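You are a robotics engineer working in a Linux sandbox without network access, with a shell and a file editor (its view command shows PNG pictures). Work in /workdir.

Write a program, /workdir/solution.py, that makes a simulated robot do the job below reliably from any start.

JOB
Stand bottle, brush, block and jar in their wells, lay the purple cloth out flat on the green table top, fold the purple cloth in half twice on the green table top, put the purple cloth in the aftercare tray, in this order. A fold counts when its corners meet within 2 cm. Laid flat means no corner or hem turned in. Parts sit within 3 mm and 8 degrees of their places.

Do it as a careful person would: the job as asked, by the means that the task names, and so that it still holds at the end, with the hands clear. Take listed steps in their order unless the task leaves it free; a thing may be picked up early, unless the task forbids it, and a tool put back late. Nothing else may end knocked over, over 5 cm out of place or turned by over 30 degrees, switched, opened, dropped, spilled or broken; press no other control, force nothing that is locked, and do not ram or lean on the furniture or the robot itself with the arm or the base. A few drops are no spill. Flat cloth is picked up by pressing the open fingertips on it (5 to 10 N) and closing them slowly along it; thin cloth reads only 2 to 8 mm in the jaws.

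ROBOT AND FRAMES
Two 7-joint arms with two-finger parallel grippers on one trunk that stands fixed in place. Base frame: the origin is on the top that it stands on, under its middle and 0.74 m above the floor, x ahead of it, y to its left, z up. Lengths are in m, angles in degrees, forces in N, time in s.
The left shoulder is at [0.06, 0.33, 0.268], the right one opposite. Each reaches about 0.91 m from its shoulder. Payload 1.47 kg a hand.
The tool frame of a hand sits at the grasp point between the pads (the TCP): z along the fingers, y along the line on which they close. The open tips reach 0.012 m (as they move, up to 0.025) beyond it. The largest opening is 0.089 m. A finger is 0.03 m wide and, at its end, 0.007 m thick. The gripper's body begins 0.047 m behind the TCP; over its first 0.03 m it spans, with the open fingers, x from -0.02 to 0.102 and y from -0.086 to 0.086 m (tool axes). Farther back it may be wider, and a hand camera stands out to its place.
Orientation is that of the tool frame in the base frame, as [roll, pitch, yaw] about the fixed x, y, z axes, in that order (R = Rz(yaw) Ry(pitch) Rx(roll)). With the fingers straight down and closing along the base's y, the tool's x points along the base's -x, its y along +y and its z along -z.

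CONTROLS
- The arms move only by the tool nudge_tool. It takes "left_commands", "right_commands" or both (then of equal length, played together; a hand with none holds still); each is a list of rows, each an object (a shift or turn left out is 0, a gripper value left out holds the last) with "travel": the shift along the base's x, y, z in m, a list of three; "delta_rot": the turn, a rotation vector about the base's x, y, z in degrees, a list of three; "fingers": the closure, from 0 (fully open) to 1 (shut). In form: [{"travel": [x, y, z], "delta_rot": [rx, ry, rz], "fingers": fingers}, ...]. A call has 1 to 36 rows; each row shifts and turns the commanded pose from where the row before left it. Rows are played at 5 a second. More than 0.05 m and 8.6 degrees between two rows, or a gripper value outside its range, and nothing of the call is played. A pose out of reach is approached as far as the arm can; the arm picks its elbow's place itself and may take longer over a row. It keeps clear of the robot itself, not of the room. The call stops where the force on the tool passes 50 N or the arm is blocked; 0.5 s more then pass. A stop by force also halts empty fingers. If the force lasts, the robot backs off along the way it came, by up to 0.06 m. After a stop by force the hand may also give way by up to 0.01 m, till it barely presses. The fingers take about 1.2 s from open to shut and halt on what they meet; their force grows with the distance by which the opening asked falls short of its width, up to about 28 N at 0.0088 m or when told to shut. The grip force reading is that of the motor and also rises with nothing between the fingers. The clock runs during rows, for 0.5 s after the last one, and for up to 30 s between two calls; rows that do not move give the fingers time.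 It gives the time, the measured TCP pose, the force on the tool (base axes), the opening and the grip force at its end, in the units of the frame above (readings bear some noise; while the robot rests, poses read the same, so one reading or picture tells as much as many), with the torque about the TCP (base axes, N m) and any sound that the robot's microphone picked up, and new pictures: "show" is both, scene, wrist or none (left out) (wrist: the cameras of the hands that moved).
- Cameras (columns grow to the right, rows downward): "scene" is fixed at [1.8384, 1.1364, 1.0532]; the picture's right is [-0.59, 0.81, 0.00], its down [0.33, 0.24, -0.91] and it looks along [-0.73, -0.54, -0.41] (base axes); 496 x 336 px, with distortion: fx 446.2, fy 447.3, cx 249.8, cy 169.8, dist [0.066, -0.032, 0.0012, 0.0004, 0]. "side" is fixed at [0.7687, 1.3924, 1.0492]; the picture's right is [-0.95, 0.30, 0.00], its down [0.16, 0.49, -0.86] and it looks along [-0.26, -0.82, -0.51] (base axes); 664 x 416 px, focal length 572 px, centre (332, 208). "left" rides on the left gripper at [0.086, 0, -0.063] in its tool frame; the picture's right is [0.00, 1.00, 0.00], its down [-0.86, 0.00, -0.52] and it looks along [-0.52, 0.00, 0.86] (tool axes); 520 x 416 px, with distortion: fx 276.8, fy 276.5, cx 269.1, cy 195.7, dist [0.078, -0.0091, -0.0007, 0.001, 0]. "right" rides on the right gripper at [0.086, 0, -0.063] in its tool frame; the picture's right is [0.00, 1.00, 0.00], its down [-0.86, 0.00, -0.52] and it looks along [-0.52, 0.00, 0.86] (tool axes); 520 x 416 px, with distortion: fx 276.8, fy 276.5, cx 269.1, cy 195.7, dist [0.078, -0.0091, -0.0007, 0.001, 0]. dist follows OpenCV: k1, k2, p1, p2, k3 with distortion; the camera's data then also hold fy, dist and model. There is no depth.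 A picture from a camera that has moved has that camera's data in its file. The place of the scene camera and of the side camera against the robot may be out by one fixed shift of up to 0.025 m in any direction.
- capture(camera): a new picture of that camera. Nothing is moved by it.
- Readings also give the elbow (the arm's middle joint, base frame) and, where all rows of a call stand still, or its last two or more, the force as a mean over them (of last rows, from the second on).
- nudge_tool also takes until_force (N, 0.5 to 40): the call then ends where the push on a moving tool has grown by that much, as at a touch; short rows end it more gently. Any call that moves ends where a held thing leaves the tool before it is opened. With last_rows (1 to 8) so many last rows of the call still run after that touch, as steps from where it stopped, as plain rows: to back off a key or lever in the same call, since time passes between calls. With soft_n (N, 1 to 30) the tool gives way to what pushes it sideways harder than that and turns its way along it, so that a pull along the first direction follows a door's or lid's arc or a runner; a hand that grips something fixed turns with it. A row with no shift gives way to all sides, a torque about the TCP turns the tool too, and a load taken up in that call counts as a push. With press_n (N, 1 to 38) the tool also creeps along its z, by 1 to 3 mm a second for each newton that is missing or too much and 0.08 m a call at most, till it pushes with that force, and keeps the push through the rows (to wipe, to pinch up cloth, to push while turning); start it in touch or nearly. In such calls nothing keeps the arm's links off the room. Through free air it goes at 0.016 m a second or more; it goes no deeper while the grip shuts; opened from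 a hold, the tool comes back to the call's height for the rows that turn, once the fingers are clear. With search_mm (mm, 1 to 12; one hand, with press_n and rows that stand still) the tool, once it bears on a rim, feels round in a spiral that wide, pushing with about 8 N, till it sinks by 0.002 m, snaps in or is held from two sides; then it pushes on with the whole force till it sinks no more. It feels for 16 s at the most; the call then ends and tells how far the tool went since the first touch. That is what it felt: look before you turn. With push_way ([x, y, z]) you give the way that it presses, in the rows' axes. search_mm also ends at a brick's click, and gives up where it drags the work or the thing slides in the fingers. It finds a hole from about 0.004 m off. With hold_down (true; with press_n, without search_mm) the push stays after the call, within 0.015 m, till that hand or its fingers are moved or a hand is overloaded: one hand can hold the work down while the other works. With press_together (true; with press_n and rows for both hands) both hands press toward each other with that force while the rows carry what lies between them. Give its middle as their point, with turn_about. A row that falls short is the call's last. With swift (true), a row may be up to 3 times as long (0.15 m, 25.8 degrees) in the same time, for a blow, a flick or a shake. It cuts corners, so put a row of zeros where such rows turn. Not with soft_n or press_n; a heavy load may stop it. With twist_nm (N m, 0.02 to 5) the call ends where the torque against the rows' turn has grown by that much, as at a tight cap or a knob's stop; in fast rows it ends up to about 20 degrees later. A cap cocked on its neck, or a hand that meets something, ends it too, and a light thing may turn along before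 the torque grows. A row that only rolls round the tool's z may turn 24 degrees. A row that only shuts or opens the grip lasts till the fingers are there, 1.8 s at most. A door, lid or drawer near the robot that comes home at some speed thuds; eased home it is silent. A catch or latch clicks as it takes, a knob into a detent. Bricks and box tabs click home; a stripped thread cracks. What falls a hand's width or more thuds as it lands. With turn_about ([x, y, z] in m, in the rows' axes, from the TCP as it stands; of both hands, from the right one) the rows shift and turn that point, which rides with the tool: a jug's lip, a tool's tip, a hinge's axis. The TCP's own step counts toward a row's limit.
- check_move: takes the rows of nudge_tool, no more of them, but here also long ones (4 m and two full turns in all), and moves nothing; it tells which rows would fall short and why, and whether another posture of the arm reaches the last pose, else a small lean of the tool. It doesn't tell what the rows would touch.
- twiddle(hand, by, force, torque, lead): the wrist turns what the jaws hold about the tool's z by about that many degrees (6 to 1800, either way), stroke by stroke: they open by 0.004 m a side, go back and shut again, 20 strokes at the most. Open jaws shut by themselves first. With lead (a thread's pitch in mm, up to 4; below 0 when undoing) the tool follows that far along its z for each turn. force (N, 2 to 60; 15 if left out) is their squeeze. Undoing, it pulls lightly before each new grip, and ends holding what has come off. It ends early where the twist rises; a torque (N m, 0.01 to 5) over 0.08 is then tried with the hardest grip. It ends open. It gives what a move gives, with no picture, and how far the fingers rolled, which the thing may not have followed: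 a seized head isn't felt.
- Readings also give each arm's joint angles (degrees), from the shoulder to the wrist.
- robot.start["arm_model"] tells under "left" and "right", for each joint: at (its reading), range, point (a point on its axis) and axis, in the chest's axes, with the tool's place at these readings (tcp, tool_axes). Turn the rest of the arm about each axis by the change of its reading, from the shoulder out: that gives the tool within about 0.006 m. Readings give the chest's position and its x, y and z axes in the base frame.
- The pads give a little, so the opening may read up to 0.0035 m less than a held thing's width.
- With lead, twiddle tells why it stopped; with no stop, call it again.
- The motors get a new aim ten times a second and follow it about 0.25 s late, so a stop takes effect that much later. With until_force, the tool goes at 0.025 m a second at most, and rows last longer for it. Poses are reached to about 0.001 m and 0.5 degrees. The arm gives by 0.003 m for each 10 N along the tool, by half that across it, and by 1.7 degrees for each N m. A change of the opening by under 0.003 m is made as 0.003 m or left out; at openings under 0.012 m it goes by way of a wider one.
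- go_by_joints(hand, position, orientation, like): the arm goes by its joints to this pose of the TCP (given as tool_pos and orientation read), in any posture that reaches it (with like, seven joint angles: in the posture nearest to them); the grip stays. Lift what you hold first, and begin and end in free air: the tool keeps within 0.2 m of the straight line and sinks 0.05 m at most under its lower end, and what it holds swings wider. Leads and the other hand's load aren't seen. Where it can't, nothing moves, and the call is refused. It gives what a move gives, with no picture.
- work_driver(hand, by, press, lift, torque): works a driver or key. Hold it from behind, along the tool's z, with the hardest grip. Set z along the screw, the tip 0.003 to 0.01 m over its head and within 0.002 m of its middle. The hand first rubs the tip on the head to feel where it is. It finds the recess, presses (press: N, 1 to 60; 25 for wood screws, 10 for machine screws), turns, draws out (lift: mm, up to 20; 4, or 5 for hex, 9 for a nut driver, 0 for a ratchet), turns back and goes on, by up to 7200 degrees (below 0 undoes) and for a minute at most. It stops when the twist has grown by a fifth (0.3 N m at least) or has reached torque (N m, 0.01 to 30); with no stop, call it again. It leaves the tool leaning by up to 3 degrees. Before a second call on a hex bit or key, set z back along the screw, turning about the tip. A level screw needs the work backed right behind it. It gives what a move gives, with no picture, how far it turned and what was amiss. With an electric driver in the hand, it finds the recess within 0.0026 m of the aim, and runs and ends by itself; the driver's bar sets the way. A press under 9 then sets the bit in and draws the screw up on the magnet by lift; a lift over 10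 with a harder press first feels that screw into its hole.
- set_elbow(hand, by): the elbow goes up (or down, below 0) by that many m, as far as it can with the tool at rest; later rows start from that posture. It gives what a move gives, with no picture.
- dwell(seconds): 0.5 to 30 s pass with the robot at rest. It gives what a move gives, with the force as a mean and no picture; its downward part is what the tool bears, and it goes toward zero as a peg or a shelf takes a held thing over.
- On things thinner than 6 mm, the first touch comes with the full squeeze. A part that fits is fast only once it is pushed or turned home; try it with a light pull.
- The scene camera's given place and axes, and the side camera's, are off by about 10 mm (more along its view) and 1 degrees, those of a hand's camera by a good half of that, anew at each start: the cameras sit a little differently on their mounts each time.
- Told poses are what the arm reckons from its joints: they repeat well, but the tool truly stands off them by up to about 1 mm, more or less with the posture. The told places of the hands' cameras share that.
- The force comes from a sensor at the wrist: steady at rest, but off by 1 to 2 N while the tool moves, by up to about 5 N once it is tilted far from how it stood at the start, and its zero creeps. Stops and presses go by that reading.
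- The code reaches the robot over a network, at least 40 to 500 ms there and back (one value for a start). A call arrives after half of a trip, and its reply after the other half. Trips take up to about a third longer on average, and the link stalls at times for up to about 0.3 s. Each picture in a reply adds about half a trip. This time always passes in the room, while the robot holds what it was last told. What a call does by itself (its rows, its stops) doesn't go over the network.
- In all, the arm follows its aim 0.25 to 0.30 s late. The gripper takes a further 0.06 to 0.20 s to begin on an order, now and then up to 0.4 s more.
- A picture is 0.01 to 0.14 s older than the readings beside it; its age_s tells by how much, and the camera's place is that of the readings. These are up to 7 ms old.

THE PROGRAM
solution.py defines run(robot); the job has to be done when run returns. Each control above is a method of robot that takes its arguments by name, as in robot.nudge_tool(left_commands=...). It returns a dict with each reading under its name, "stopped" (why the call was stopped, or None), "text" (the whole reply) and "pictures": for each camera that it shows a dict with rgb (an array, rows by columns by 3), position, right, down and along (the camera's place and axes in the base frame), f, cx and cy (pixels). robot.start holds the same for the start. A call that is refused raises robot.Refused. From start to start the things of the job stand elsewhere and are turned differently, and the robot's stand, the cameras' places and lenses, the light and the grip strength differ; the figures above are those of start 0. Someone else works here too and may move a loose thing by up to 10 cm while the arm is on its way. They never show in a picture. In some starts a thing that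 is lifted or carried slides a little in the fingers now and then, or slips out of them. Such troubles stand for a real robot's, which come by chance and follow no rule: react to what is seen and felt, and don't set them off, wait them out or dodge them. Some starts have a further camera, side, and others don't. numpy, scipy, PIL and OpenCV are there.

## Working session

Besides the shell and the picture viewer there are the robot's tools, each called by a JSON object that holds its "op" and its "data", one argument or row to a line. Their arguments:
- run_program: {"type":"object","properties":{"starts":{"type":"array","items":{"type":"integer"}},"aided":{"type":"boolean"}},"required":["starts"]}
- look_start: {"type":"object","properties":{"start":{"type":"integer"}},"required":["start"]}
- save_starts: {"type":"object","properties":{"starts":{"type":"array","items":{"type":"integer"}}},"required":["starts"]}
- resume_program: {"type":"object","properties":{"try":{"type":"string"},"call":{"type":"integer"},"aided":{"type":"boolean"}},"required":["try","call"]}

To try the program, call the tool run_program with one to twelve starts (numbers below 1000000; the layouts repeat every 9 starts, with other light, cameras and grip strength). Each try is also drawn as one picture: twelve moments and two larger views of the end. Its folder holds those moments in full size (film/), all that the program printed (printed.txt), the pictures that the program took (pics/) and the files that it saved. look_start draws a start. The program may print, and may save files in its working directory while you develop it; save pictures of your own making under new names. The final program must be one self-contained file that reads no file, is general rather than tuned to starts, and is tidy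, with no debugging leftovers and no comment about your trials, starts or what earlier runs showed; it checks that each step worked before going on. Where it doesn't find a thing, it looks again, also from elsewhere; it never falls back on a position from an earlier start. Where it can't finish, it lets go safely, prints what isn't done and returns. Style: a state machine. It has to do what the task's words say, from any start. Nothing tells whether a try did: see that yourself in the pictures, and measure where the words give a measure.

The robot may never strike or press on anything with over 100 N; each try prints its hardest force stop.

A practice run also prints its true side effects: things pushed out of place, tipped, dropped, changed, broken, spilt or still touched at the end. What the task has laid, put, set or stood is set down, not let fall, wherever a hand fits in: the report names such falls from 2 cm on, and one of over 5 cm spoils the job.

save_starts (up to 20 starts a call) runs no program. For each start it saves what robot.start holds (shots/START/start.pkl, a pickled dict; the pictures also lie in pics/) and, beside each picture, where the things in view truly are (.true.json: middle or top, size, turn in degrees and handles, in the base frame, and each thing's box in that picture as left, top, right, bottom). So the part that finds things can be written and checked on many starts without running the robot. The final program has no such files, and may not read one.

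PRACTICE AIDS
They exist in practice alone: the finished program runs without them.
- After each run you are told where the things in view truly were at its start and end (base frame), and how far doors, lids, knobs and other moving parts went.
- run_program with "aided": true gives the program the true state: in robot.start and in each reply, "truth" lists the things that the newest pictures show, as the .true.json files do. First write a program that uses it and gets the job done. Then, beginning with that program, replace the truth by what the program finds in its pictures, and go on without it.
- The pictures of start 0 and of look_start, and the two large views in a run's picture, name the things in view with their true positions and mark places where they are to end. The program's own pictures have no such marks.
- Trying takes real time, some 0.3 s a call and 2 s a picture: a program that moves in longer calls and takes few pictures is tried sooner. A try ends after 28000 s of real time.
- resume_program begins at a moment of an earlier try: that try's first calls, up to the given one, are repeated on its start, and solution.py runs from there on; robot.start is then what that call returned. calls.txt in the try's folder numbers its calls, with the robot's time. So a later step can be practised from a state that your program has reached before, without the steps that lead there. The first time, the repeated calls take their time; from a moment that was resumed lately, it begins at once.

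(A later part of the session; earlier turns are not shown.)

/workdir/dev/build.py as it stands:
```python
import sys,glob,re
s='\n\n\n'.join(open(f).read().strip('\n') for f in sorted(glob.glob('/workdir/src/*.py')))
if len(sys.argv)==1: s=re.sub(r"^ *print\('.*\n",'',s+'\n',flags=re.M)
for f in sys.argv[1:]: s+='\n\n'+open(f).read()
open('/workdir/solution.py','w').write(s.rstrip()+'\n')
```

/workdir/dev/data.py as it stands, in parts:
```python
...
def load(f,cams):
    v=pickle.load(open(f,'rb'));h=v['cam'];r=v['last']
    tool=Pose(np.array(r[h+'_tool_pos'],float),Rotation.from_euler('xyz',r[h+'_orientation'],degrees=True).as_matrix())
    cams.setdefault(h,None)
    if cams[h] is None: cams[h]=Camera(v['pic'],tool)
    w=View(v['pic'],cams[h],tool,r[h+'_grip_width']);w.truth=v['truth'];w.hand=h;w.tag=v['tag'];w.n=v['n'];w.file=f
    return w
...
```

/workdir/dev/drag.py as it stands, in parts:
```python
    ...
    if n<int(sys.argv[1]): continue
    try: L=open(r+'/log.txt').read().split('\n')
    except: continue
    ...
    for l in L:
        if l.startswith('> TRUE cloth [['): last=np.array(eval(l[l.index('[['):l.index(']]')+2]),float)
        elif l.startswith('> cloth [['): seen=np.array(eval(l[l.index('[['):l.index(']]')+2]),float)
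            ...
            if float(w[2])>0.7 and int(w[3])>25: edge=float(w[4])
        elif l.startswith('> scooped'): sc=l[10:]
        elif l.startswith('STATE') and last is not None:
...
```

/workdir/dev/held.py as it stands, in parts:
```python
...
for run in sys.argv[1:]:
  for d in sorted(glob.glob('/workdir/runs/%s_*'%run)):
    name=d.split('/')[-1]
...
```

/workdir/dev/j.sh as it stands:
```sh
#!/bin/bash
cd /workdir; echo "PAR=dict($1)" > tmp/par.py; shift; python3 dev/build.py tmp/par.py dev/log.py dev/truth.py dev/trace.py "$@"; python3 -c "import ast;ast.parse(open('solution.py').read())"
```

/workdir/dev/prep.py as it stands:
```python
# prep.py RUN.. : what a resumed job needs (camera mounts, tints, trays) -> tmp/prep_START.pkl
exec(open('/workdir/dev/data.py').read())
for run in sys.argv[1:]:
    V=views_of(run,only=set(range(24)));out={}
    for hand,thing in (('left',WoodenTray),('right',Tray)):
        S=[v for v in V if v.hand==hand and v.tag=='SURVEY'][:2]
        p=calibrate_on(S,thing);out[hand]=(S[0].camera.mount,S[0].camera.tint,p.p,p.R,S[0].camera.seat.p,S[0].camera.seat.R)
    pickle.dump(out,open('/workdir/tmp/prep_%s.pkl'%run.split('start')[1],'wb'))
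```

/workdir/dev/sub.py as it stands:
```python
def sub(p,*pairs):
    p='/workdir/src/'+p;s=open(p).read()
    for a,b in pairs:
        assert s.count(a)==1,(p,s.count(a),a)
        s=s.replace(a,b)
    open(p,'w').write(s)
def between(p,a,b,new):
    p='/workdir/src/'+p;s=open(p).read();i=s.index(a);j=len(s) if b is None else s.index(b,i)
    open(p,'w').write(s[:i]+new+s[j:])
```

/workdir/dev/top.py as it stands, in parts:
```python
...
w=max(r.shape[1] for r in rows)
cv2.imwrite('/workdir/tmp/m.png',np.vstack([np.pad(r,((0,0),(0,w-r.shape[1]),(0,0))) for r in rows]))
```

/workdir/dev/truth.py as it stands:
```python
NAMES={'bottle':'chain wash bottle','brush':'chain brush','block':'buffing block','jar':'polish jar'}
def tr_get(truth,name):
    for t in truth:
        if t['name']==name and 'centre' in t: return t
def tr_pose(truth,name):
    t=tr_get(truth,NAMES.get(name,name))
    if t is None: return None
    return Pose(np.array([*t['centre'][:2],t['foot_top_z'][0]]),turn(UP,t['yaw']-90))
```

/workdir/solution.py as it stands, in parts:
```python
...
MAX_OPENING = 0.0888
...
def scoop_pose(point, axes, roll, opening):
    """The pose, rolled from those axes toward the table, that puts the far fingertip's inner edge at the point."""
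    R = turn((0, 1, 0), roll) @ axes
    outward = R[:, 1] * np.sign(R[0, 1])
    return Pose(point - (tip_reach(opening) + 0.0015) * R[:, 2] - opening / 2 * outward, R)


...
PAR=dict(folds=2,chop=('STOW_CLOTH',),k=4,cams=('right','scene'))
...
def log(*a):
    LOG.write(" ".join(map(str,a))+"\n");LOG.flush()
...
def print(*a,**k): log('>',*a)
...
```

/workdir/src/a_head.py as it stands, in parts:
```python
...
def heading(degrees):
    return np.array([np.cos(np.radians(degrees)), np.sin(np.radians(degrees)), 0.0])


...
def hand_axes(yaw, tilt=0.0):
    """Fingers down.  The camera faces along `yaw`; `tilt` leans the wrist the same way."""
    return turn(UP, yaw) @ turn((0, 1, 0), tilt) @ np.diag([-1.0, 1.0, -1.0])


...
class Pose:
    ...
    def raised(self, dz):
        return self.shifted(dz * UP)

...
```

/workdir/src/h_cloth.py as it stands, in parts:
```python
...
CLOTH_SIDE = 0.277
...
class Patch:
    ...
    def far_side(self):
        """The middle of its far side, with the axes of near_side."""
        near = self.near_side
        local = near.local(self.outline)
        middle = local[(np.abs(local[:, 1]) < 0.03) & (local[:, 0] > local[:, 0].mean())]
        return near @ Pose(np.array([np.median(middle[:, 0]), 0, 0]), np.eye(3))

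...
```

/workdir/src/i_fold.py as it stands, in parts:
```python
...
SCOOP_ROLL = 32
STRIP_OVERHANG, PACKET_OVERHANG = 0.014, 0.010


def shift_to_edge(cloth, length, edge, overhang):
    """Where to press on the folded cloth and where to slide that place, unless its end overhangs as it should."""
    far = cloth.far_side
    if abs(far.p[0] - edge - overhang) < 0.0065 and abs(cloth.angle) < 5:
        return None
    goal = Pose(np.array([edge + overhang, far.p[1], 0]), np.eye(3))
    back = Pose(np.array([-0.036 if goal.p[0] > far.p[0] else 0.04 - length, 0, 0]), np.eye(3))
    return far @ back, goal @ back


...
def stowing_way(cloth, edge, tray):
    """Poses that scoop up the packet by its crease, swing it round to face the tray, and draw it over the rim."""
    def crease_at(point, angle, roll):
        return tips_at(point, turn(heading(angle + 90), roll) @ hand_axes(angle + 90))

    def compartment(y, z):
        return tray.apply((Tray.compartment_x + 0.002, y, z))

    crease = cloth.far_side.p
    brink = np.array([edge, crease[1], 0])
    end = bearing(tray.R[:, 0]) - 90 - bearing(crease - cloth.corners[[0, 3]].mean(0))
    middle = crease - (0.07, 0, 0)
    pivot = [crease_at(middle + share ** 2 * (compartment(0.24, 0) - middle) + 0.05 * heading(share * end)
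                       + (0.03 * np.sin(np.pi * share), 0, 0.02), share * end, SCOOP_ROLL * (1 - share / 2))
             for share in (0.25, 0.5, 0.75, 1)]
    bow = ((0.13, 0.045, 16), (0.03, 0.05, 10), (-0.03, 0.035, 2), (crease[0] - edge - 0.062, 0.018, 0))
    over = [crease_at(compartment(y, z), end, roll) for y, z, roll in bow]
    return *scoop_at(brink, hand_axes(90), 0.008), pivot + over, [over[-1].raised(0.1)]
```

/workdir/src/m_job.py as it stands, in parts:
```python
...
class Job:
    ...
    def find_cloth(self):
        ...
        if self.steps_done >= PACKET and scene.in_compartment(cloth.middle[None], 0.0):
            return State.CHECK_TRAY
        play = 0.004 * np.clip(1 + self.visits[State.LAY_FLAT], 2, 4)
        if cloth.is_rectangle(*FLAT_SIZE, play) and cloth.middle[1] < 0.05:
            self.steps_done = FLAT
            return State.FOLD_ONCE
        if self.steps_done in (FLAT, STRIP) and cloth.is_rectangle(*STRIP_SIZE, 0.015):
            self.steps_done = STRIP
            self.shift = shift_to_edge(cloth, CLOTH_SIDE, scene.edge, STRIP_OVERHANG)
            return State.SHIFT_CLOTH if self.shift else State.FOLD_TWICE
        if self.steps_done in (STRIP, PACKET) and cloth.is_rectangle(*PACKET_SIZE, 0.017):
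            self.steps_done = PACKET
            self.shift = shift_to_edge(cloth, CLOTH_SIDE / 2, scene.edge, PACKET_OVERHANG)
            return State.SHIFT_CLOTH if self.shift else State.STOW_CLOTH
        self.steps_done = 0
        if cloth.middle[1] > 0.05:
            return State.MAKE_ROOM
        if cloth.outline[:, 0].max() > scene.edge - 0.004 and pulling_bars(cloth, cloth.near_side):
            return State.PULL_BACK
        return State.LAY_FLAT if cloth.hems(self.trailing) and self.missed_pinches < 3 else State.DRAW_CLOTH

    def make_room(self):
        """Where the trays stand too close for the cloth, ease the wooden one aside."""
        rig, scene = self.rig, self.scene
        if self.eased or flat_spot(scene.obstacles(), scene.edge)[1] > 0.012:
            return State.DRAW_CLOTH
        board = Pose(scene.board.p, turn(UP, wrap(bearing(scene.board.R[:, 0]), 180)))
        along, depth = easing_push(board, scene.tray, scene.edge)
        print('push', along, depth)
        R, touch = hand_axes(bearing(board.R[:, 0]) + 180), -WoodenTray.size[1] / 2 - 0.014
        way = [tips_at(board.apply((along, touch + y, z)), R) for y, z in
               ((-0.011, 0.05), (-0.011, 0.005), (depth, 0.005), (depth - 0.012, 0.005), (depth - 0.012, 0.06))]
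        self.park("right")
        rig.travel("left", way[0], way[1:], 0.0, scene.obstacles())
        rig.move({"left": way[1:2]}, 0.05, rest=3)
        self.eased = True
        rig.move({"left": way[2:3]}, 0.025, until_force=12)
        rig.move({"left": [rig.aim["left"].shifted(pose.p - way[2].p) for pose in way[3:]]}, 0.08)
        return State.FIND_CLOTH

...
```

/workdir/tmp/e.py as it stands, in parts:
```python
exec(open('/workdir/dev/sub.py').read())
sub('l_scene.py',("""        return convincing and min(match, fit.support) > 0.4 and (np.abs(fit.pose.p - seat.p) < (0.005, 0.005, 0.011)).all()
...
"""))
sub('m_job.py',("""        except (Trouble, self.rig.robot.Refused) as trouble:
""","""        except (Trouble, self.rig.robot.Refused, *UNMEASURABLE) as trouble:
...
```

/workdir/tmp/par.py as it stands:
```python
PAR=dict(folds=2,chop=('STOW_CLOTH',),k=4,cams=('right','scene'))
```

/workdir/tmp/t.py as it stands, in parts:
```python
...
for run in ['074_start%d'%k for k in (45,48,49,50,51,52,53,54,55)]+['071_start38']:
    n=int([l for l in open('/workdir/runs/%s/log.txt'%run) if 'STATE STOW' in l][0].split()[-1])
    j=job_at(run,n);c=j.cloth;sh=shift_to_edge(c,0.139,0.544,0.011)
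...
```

```bash
cd /workdir; python3 dev/prep.py 117_start1002; cat > dev/scoopx.py <<'E'
_scoop_at=scoop_at
PACKET_OVERHANG=PAR.get('over',PACKET_OVERHANG)
def scoop_at(brink,axes,depth):
    if depth!=0.008 or 'shut' not in PAR: return _scoop_at(brink,axes,depth)
    roll=PAR.get('roll',32)
    way=[(0.03,0.17),(0.03,0.02),(0.03,-0.031),(0.007,-0.031)]+[(x/1e3,z/1e3) for x,z in PAR.get('way',[(3,-4),(-1,7),(-5,9)])]
    come=[scoop_pose(brink+(x+PAR.get('out',0)*(i<3),0,z),axes,roll-14*(z>0.1),MAX_OPENING) for i,(x,z) in enumerate(way)]
    w,x,z=np.array([(MAX_OPENING*1e3,way[-1][0]*1e3,way[-1][1]*1e3)]+PAR['shut'],float)[::-1].T/1e3
    ws=np.linspace(MAX_OPENING,0.003,PAR.get('steps',8)+1)[1:]
    return come,[scoop_pose(brink+(np.interp(o,w,x),0,np.interp(o,w,z)),axes,roll,o) for o in ws]
E
cat > dev/x.sh <<'E'
#!/bin/bash
cd /workdir; dev/j.sh "folds=2,begin='FIND_CLOTH',at=(0.48,-0.07,0),stop=('CHECK_TRAY',),film=('STOW_CLOTH',),filmz=0.06,$1" dev/scoopx.py
E
chmod +x dev/x.sh
cat > dev/xs.py <<'E'
import sys,glob,numpy as np
for run in sys.argv[1:]:
  for r in sorted(glob.glob('/workdir/runs/%s_*'%run)):
    L=open(r+'/log.txt').read().split('\n');C=[];sc=''
    for l in L:
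        if l.startswith('> TRUE cloth [[') or l.startswith('  corners'): C.append(np.array(eval(l[l.index('[['):l.index(']]')+2]),float))
        if l.startswith('> scooped'): sc=l[10:];k=len(C)
        if l.startswith('STATE STOW'): k0=len(C)
    o=np.argsort(C[k0-1][:,2]+0.01*C[k0-1][:,0]);f=lambda c:' '.join('%3d,%3d'%tuple(x[:2]) for x in (c[o]-c[o[0]])[1:]);sp=lambda c:np.linalg.norm(c[:,None]-c,axis=-1).max()
    print(r.split('/')[-1],'| before',f(C[k0-1]),'| shut',f(C[k-1]),sc,'| tray',f(C[-1][:,[1,0,2]]*(-1,1,1)),'sp %.0f'%sp(C[-1]),[l for l in open(r+'/solution.py') if l.startswith('PAR=')][0].split('filmz=0.06,')[-1].strip())
E
dev/x.sh "way=[(3,-4),(-1,7),(-8,12),(-12,22)],shut=[(3,-14,22)]"
```

```text
(no output)
```

{"op": "resume_program", "data": {
  "try": "116_start1002",
  "call": 208,
  "aided": true
}}

```text
start 1002: the program ran to its end; ended at 470 s after 20 calls; force stops 0; side effects: none; picture: runs/118_start1002/film.png
truly, at the start (base frame, m): aftercare tray middle [0.369, -0.384, 0.014], turned 89.0 degrees; chain wash bottle middle [0.346, -0.156, 0.04], turned 124.0 degrees; chain brush middle [0.2, -0.131, 0.038], turned 78.0 degrees; buffing block middle [0.333, -0.235, 0.03], turned 71.0 degrees; polish jar middle [0.481, -0.157, 0.021], turned 67.0 degrees; purple cloth middle [0.341, 0.231, 0.015], its own corners [[0.459, 0.182, 0.006], [0.465, 0.319, 0.023], [0.198, 0.301, 0.006], [0.205, 0.143, 0.007]], 60% lying open; green table top top [0.185, -0.073, 0.0], turned -90.0 degrees; aftercare tray top [0.401, -0.384, 0.004], turned -91.0 degrees; wooden tray middle [0.303, 0.222, 0.009], turned 91.0 degrees
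truly, at the end (base frame, m): aftercare tray middle [0.369, -0.385, 0.014], turned 89.0 degrees; chain wash bottle middle [0.276, -0.451, 0.044], turned 124.0 degrees; chain brush middle [0.276, -0.409, 0.042], turned 33.0 degrees; buffing block middle [0.278, -0.371, 0.034], turned 89.0 degrees; polish jar middle [0.278, -0.322, 0.025], turned 67.0 degrees; purple cloth middle [0.412, -0.387, 0.009], its own corners [[0.354, -0.302, 0.007], [0.356, -0.319, 0.008], [0.351, -0.327, 0.011], [0.358, -0.306, 0.005]], 28% lying open; green table top top [0.185, -0.073, 0.0], turned -90.0 degrees; aftercare tray top [0.401, -0.386, 0.004], turned -91.0 degrees; wooden tray middle [0.303, 0.222, 0.009], turned 91.0 degrees; battery pack middle [0.27, 0.468, 0.025], turned 90.0 degrees; red lead middle [0.385, 0.538, 0.003]; yellow lead middle [0.465, 0.538, 0.003]; lens stand middle [0.269, 0.57, 0.055], turned 90.0 degrees
```

```bash
cd /workdir; python3 dev/xs.py 118
```

```text
118_start1002 | before  -1, -3   8,  5  10,  4 | shut  -2, -3   7,  5  12,  4 [0.0032] | tray  -4, -4  13, -2  21, -7 sp 25 way=[(3,-4),(-1,7),(-8,12),(-12,22)],shut=[(3,-14,22)])
```

```bash
cd /workdir; cat > dev/wr.py <<'E'
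import cv2,glob,pickle,sys,numpy as np
rows=[]
for run in sys.argv[1:]:
    ims=[]
    for f in sorted(glob.glob('/workdir/runs/%s_*/v*_right.pkl'%run)):
        d=pickle.load(open(f,'rb'))
        if d['tag']!='STOW_CLOTH': continue
        im=d['pic']['rgb'][60:,90:470,::-1].copy();cv2.putText(im,run+' %d'%d['n'],(5,20),0,0.7,(0,0,255),2);ims.append(im)
    rows.append(np.hstack(ims[2:7]))
w=max(r.shape[1] for r in rows)
cv2.imwrite('/workdir/tmp/m.png',np.vstack([np.pad(r,((0,0),(0,w-r.shape[1]),(0,0))) for r in rows]))
E
dev/x.sh "over=0.021,out=0.008,way=[(3,-4),(-2,7),(-9,9)],shut=[(3,-13,9)]"
```

```text
(no output)
```

{"op": "resume_program", "data": {
  "try": "116_start1002",
  "call": 208,
  "aided": true
}}

```text
start 1002: the program ran to its end; ended at 484 s after 28 calls; force stops 0; side effects: none; picture: runs/119_start1002/film.png
truly, at the start (base frame, m): aftercare tray middle [0.369, -0.384, 0.014], turned 89.0 degrees; chain wash bottle middle [0.346, -0.156, 0.04], turned 124.0 degrees; chain brush middle [0.2, -0.131, 0.038], turned 78.0 degrees; buffing block middle [0.333, -0.235, 0.03], turned 71.0 degrees; polish jar middle [0.481, -0.157, 0.021], turned 67.0 degrees; purple cloth middle [0.341, 0.231, 0.015], its own corners [[0.459, 0.182, 0.006], [0.465, 0.319, 0.023], [0.198, 0.301, 0.006], [0.205, 0.143, 0.007]], 60% lying open; green table top top [0.185, -0.073, 0.0], turned -90.0 degrees; aftercare tray top [0.401, -0.384, 0.004], turned -91.0 degrees; wooden tray middle [0.303, 0.222, 0.009], turned 91.0 degrees
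truly, at the end (base frame, m): aftercare tray middle [0.369, -0.385, 0.014], turned 89.0 degrees; chain wash bottle middle [0.276, -0.451, 0.044], turned 124.0 degrees; chain brush middle [0.276, -0.409, 0.042], turned 33.0 degrees; buffing block middle [0.278, -0.371, 0.034], turned 89.0 degrees; polish jar middle [0.278, -0.322, 0.025], turned 67.0 degrees; purple cloth middle [0.405, -0.389, 0.008], its own corners [[0.335, -0.315, 0.007], [0.343, -0.326, 0.008], [0.343, -0.33, 0.01], [0.338, -0.319, 0.005]], 28% lying open; green table top top [0.185, -0.073, 0.0], turned -90.0 degrees; aftercare tray top [0.401, -0.386, 0.004], turned -91.0 degrees; wooden tray middle [0.303, 0.222, 0.009], turned 91.0 degrees; battery pack middle [0.27, 0.468, 0.025], turned 90.0 degrees; red lead middle [0.385, 0.538, 0.003]; yellow lead middle [0.465, 0.538, 0.003]; lens stand middle [0.269, 0.57, 0.055], turned 90.0 degrees
```

```bash
cd /workdir; python3 dev/xs.py 119; python3 dev/wr.py 118 119
```

```text
119_start1002 | before  -2, -4   8,  5  10,  4 | shut  -1, -3   8,  5  12,  4 [0.0101] | tray  -4, -3   8,  5  12,  5 sp 18 over=0.021,out=0.008,way=[(3,-4),(-2,7),(-9,9)],shut=[(3,-13,9)])
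```

View /workdir/tmp/m.png

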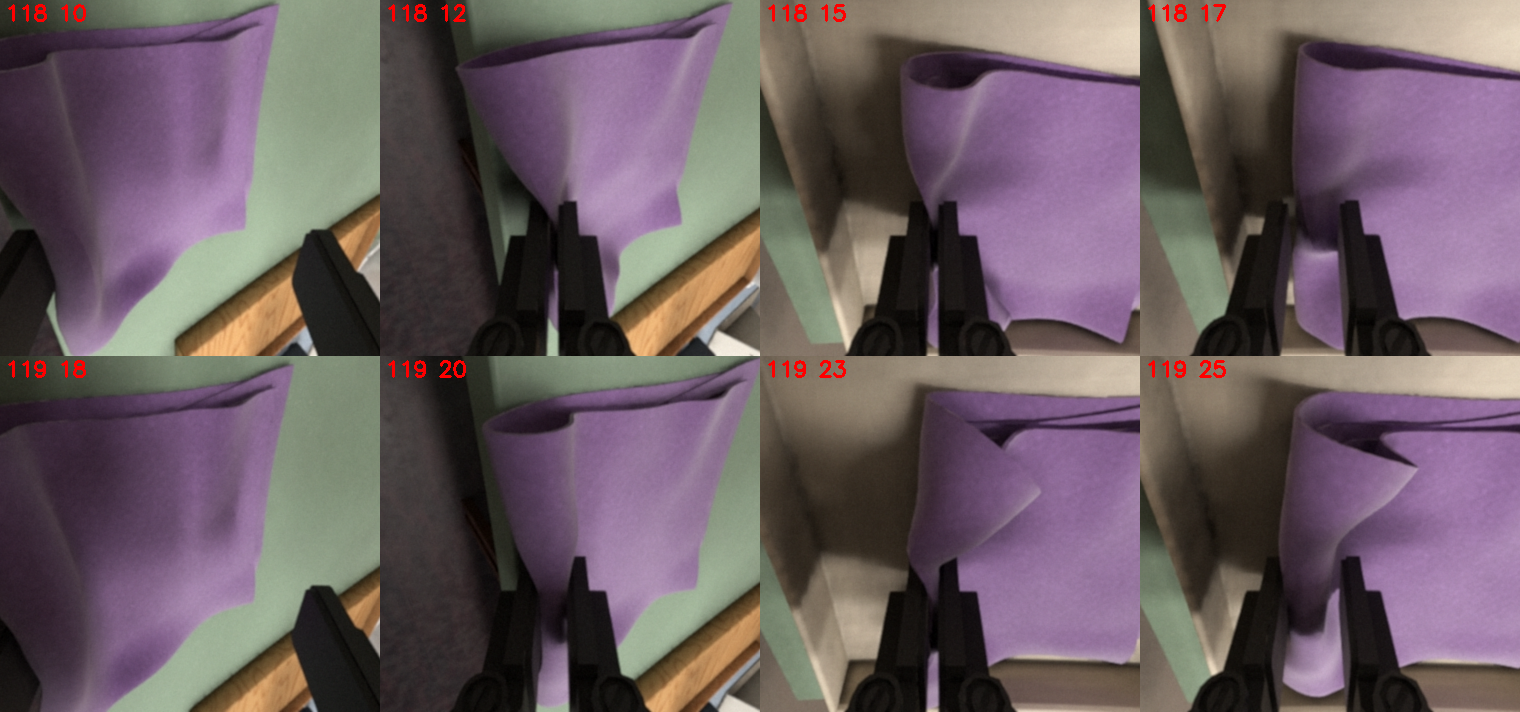

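```bash
cd /workdir; cat > dev/x.sh <<'E'
#!/bin/bash
cd /workdir; dev/j.sh "folds=2,begin='FIND_CLOTH',at=(0.48,-0.07,0),stop=('FINISH',),film=('STOW_CLOTH',),filmz=0.2,$1" dev/scoopx.py
E
sed -i 's/filmz=0.06,/filmz=0.2,/' dev/xs.py; ls runs/119_start1002/film; python3 - <<'E'
import cv2
im=cv2.imread('/workdir/runs/119_start1002/film.png');print(im.shape);cv2.imwrite('/workdir/tmp/m.png',im[im.shape[0]*3//5:])
E
grep -n "STATE" runs/099_start116/log.txt | tail -8; tail -22 runs/099_start116/calls.txt
```

```text
00_436s.png
01_436s.png
02_459s.png
03_459s.png
04_459s.png
05_459s.png
06_484s.png
07_484s.png
08_484s.png
09_484s.png
10_484s.png
11_484s.png
(1000, 1280, 3)
305:STATE FIND_CLOTH 429.2 n 186
311:STATE FOLD_TWICE 432.2 n 188
325:STATE FIND_CLOTH 465.2 n 199
332:STATE SHIFT_CLOTH 473.1 n 202
339:STATE FIND_CLOTH 489.8 n 208
345:STATE STOW_CLOTH 492.7 n 210
356:STATE CHECK_TRAY 525.7 n 219
371:STATE FINISH 539.3 n 227
205 482.4 s nudge_tool
206 487.7 s nudge_tool
207 489.8 s nudge_tool
208 492.7 s nudge_tool
209 493.1 s capture
210 497.8 s nudge_tool
211 500.4 s nudge_tool
212 503.6 s nudge_tool
213 506.5 s nudge_tool
214 509.4 s nudge_tool
215 517.4 s nudge_tool
216 521.0 s nudge_tool
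217 522.7 s nudge_tool
218 525.7 s nudge_tool
219 527.0 s check_move
220 528.2 s nudge_tool
221 532.5 s go_by_joints
222 534.7 s go_by_joints
223 536.6 s nudge_tool
224 536.9 s capture
225 539.3 s nudge_tool
226 539.6 s capture
```

View /workdir/tmp/m.png

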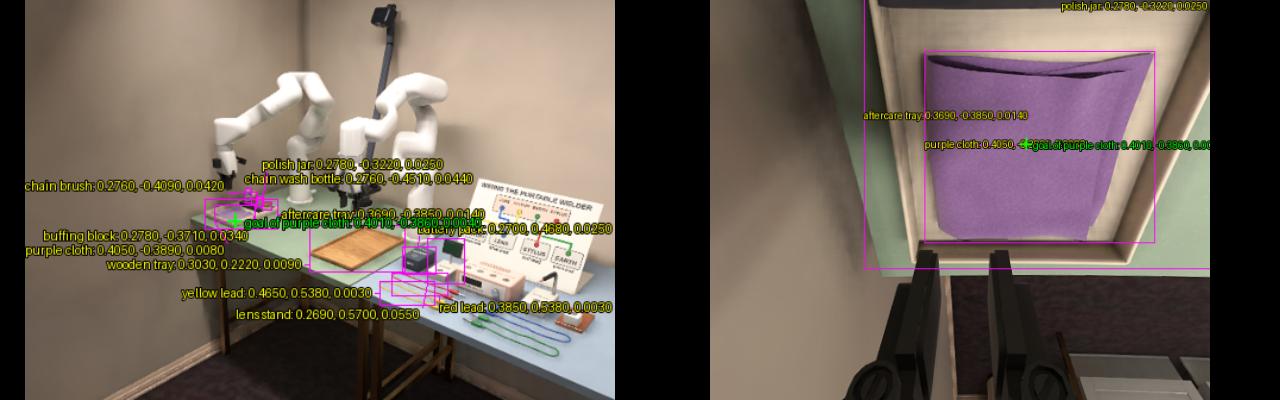

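```bash
cd /workdir; python3 dev/prep.py 099_start116; cat >> dev/scoopx.py <<'E'
_sw=stowing_way
def stowing_way(cloth,edge,tray):
    over=1e3*(cloth.far_side.p[0]-edge)
    if 'lap' in PAR:
        d=PAR['lap']-over;z=PAR.get('z',9)
        PAR['way']=[(3,-4),(-1,7),(-max(5,d-PAR.get('slide',3)),z)];PAR['shut']=[(3,-d,z)];PAR['out']=max(0,over-14)/1e3
    log('> overhang',over)
    return _sw(cloth,edge,tray)
E
dev/x.sh "over=0.017,lap=28"
```

```text
(no output)
```

{"op": "resume_program", "data": {
  "try": "116_start1002",
  "call": 208,
  "aided": true
}}

```text
start 1002: the program ran to its end; ended at 494 s after 38 calls; force stops 0; side effects: none; picture: runs/120_start1002/film.png
truly, at the start (base frame, m): aftercare tray middle [0.369, -0.384, 0.014], turned 89.0 degrees; chain wash bottle middle [0.346, -0.156, 0.04], turned 124.0 degrees; chain brush middle [0.2, -0.131, 0.038], turned 78.0 degrees; buffing block middle [0.333, -0.235, 0.03], turned 71.0 degrees; polish jar middle [0.481, -0.157, 0.021], turned 67.0 degrees; purple cloth middle [0.341, 0.231, 0.015], its own corners [[0.459, 0.182, 0.006], [0.465, 0.319, 0.023], [0.198, 0.301, 0.006], [0.205, 0.143, 0.007]], 60% lying open; green table top top [0.185, -0.073, 0.0], turned -90.0 degrees; aftercare tray top [0.401, -0.384, 0.004], turned -91.0 degrees; wooden tray middle [0.303, 0.222, 0.009], turned 91.0 degrees
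truly, at the end (base frame, m): aftercare tray middle [0.369, -0.385, 0.014], turned 89.0 degrees; chain wash bottle middle [0.276, -0.451, 0.044], turned 124.0 degrees; chain brush middle [0.276, -0.409, 0.042], turned 33.0 degrees; buffing block middle [0.278, -0.371, 0.034], turned 89.0 degrees; polish jar middle [0.278, -0.322, 0.025], turned 67.0 degrees; purple cloth middle [0.407, -0.383, 0.008], its own corners [[0.335, -0.31, 0.007], [0.344, -0.323, 0.008], [0.343, -0.328, 0.01], [0.338, -0.313, 0.005]], 29% lying open; green table top top [0.185, -0.073, 0.0], turned -90.0 degrees; aftercare tray top [0.401, -0.386, 0.004], turned -91.0 degrees; wooden tray middle [0.303, 0.222, 0.009], turned 91.0 degrees; battery pack middle [0.27, 0.468, 0.025], turned 90.0 degrees; red lead middle [0.385, 0.538, 0.003]; yellow lead middle [0.465, 0.538, 0.003]; lens stand middle [0.269, 0.57, 0.055], turned 90.0 degrees
```

{"op": "resume_program", "data": {
  "try": "099_start116",
  "call": 209,
  "aided": true
}}

```text
start 116: the program ran to its end; ended at 537 s after 29 calls; force stops 0; side effects: none; picture: runs/121_start116/film.png
truly, at the start (base frame, m): aftercare tray middle [0.301, -0.399, 0.014], turned 85.0 degrees; chain wash bottle middle [0.176, -0.23, 0.04], turned 62.0 degrees; chain brush middle [0.257, -0.221, 0.038], turned 96.0 degrees; buffing block middle [0.328, -0.251, 0.03], turned 90.0 degrees; polish jar middle [0.472, -0.19, 0.021], turned 129.0 degrees; purple cloth middle [0.341, 0.238, 0.01], its own corners [[0.447, 0.18, 0.001], [0.468, 0.328, 0.003], [0.196, 0.3, 0.001], [0.207, 0.143, 0.007]], 61% lying open; green table top top [0.185, -0.073, 0.0], turned -90.0 degrees; aftercare tray top [0.333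, -0.401, 0.004], turned -95.0 degrees; wooden tray middle [0.272, 0.119, 0.009], turned 103.0 degrees
truly, at the end (base frame, m): aftercare tray middle [0.301, -0.398, 0.014], turned 85.0 degrees; chain wash bottle middle [0.203, -0.458, 0.044], turned 62.0 degrees; chain brush middle [0.207, -0.416, 0.042], turned 51.0 degrees; buffing block middle [0.21, -0.378, 0.034], turned 86.0 degrees; polish jar middle [0.213, -0.329, 0.025], turned 126.0 degrees; purple cloth middle [0.341, -0.407, 0.009], its own corners [[0.278, -0.335, 0.008], [0.282, -0.336, 0.009], [0.275, -0.344, 0.01], [0.283, -0.337, 0.005]], 26% lying open; green table top top [0.185, -0.073, 0.0], turned -90.0 degrees; aftercare tray top [0.333, -0.4, 0.004], turned -95.0 degrees; wooden tray middle [0.272, 0.142, 0.009], turned 97.0 degrees; battery pack middle [0.27, 0.468, 0.025], turned 90.0 degrees; red lead middle [0.385, 0.538, 0.003]; yellow lead middle [0.465, 0.538, 0.003]; lens stand middle [0.269, 0.57, 0.055], turned 90.0 degrees
```

```bash
cd /workdir; python3 dev/xs.py 120 121; grep -h overhang runs/12[01]_*/log.txt; python3 dev/wr.py 120 121
```

```text
120_start1002 | before  -2, -3   7,  6   9,  4 | shut  -2, -3   8,  6  12,  5 [0.0097] | tray  -3, -3  10,  6  15,  5 sp 20 over=0.017,lap=28)
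121_start116 | before  -2, -2  -1, -1   1, -3 | shut  -2, -2   1,  0   4, -2 [0.0109] | tray  -2, -5  -1, -1   7, -8 sp 12 over=0.017,lap=28)
> overhang 16.66435406968403
> overhang 15.12616270073497
```

View /workdir/tmp/m.png

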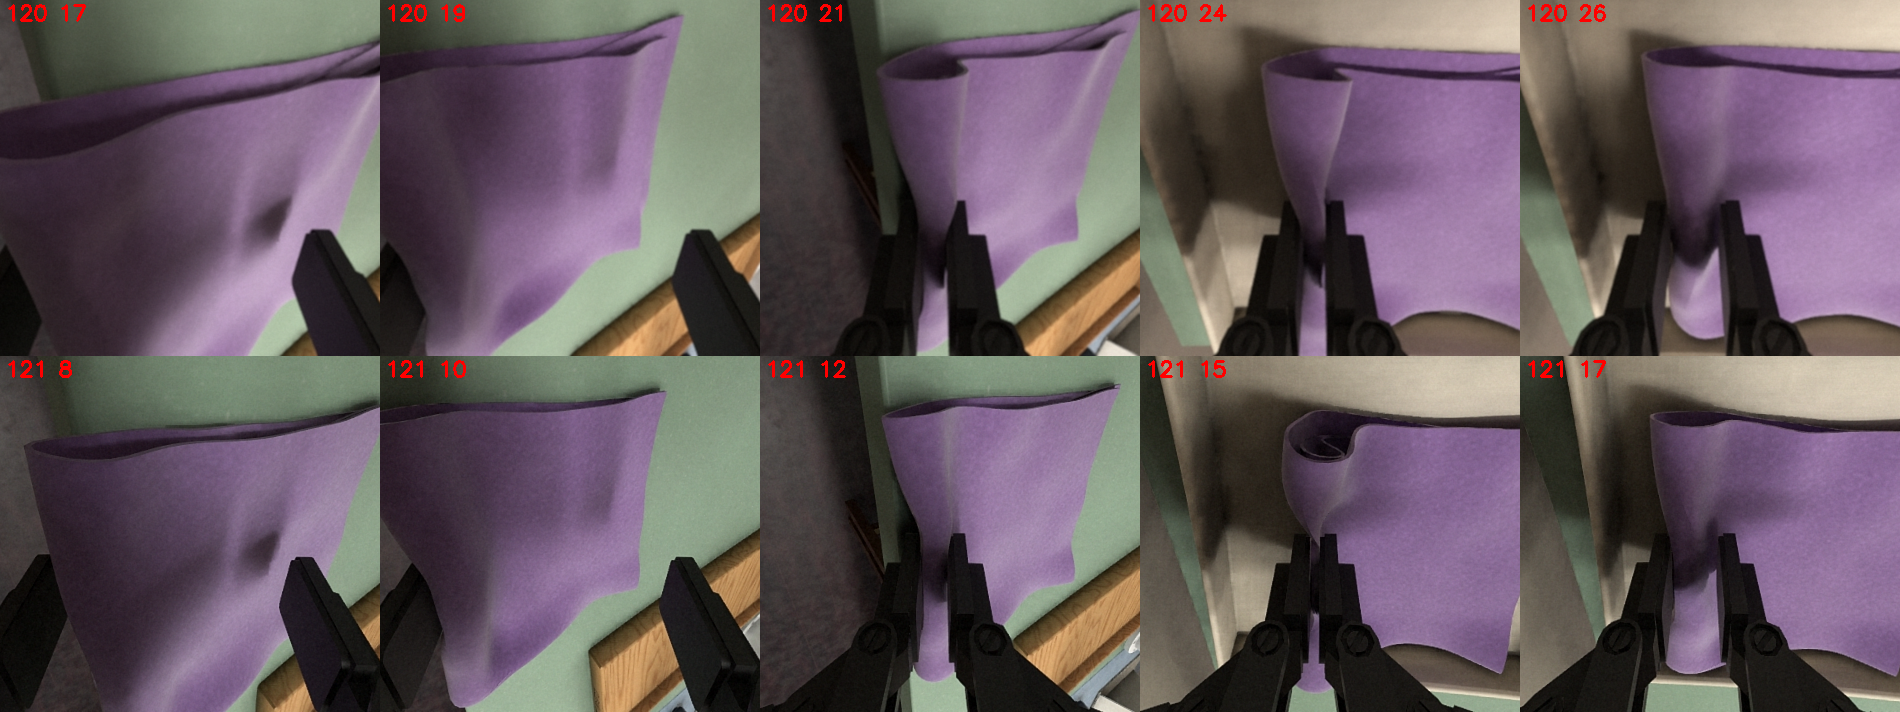

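```bash
cd /workdir; cp -r src tmp/src_v1; python3 - <<'E'
exec(open('/workdir/dev/sub.py').read())
sub('i_fold.py',
("STRIP_OVERHANG, PACKET_OVERHANG = 0.014, 0.010","OVERHANG = 0.014\nPACKET_GRIP = 0.029  # past the bulge of the crease, which the upper finger would drag along"),
("def shift_to_edge(cloth, length, edge, overhang):","def shift_to_edge(cloth, length, edge):"),
("abs(far.p[0] - edge - overhang)","abs(far.p[0] - edge - OVERHANG)"),
("[edge + overhang, far.p[1], 0]","[edge + OVERHANG, far.p[1], 0]"),
("    middle = crease - (0.07, 0, 0)\n","    middle, lead = crease - (CLOTH_SIDE / 4, 0, 0), CLOTH_SIDE / 4 - PACKET_GRIP\n"),
("+ 0.05 * heading(share * end)","+ lead * heading(share * end)"),
("(crease[0] - edge - 0.062, 0.018, 0))","(-lead, 0.018, 0))"),
("(-0.03, 0.035, 2)","(0.02 - lead, 0.035, 2)"),
("    return *scoop_at(brink, hand_axes(90), 0.008), pivot + over, [over[-1].raised(0.1)]",
 "    depth = PACKET_GRIP - (crease[0] - edge)\n    return *scoop_at(brink, hand_axes(90), depth), pivot + over, [over[-1].raised(0.1)]"))
sub('m_job.py',("scene.edge, STRIP_OVERHANG)","scene.edge)"),("scene.edge, PACKET_OVERHANG)","scene.edge)"))
E
dev/j.sh "film=('STOW_CLOTH',),filmz=0.06"
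```

```text
(no output)
```

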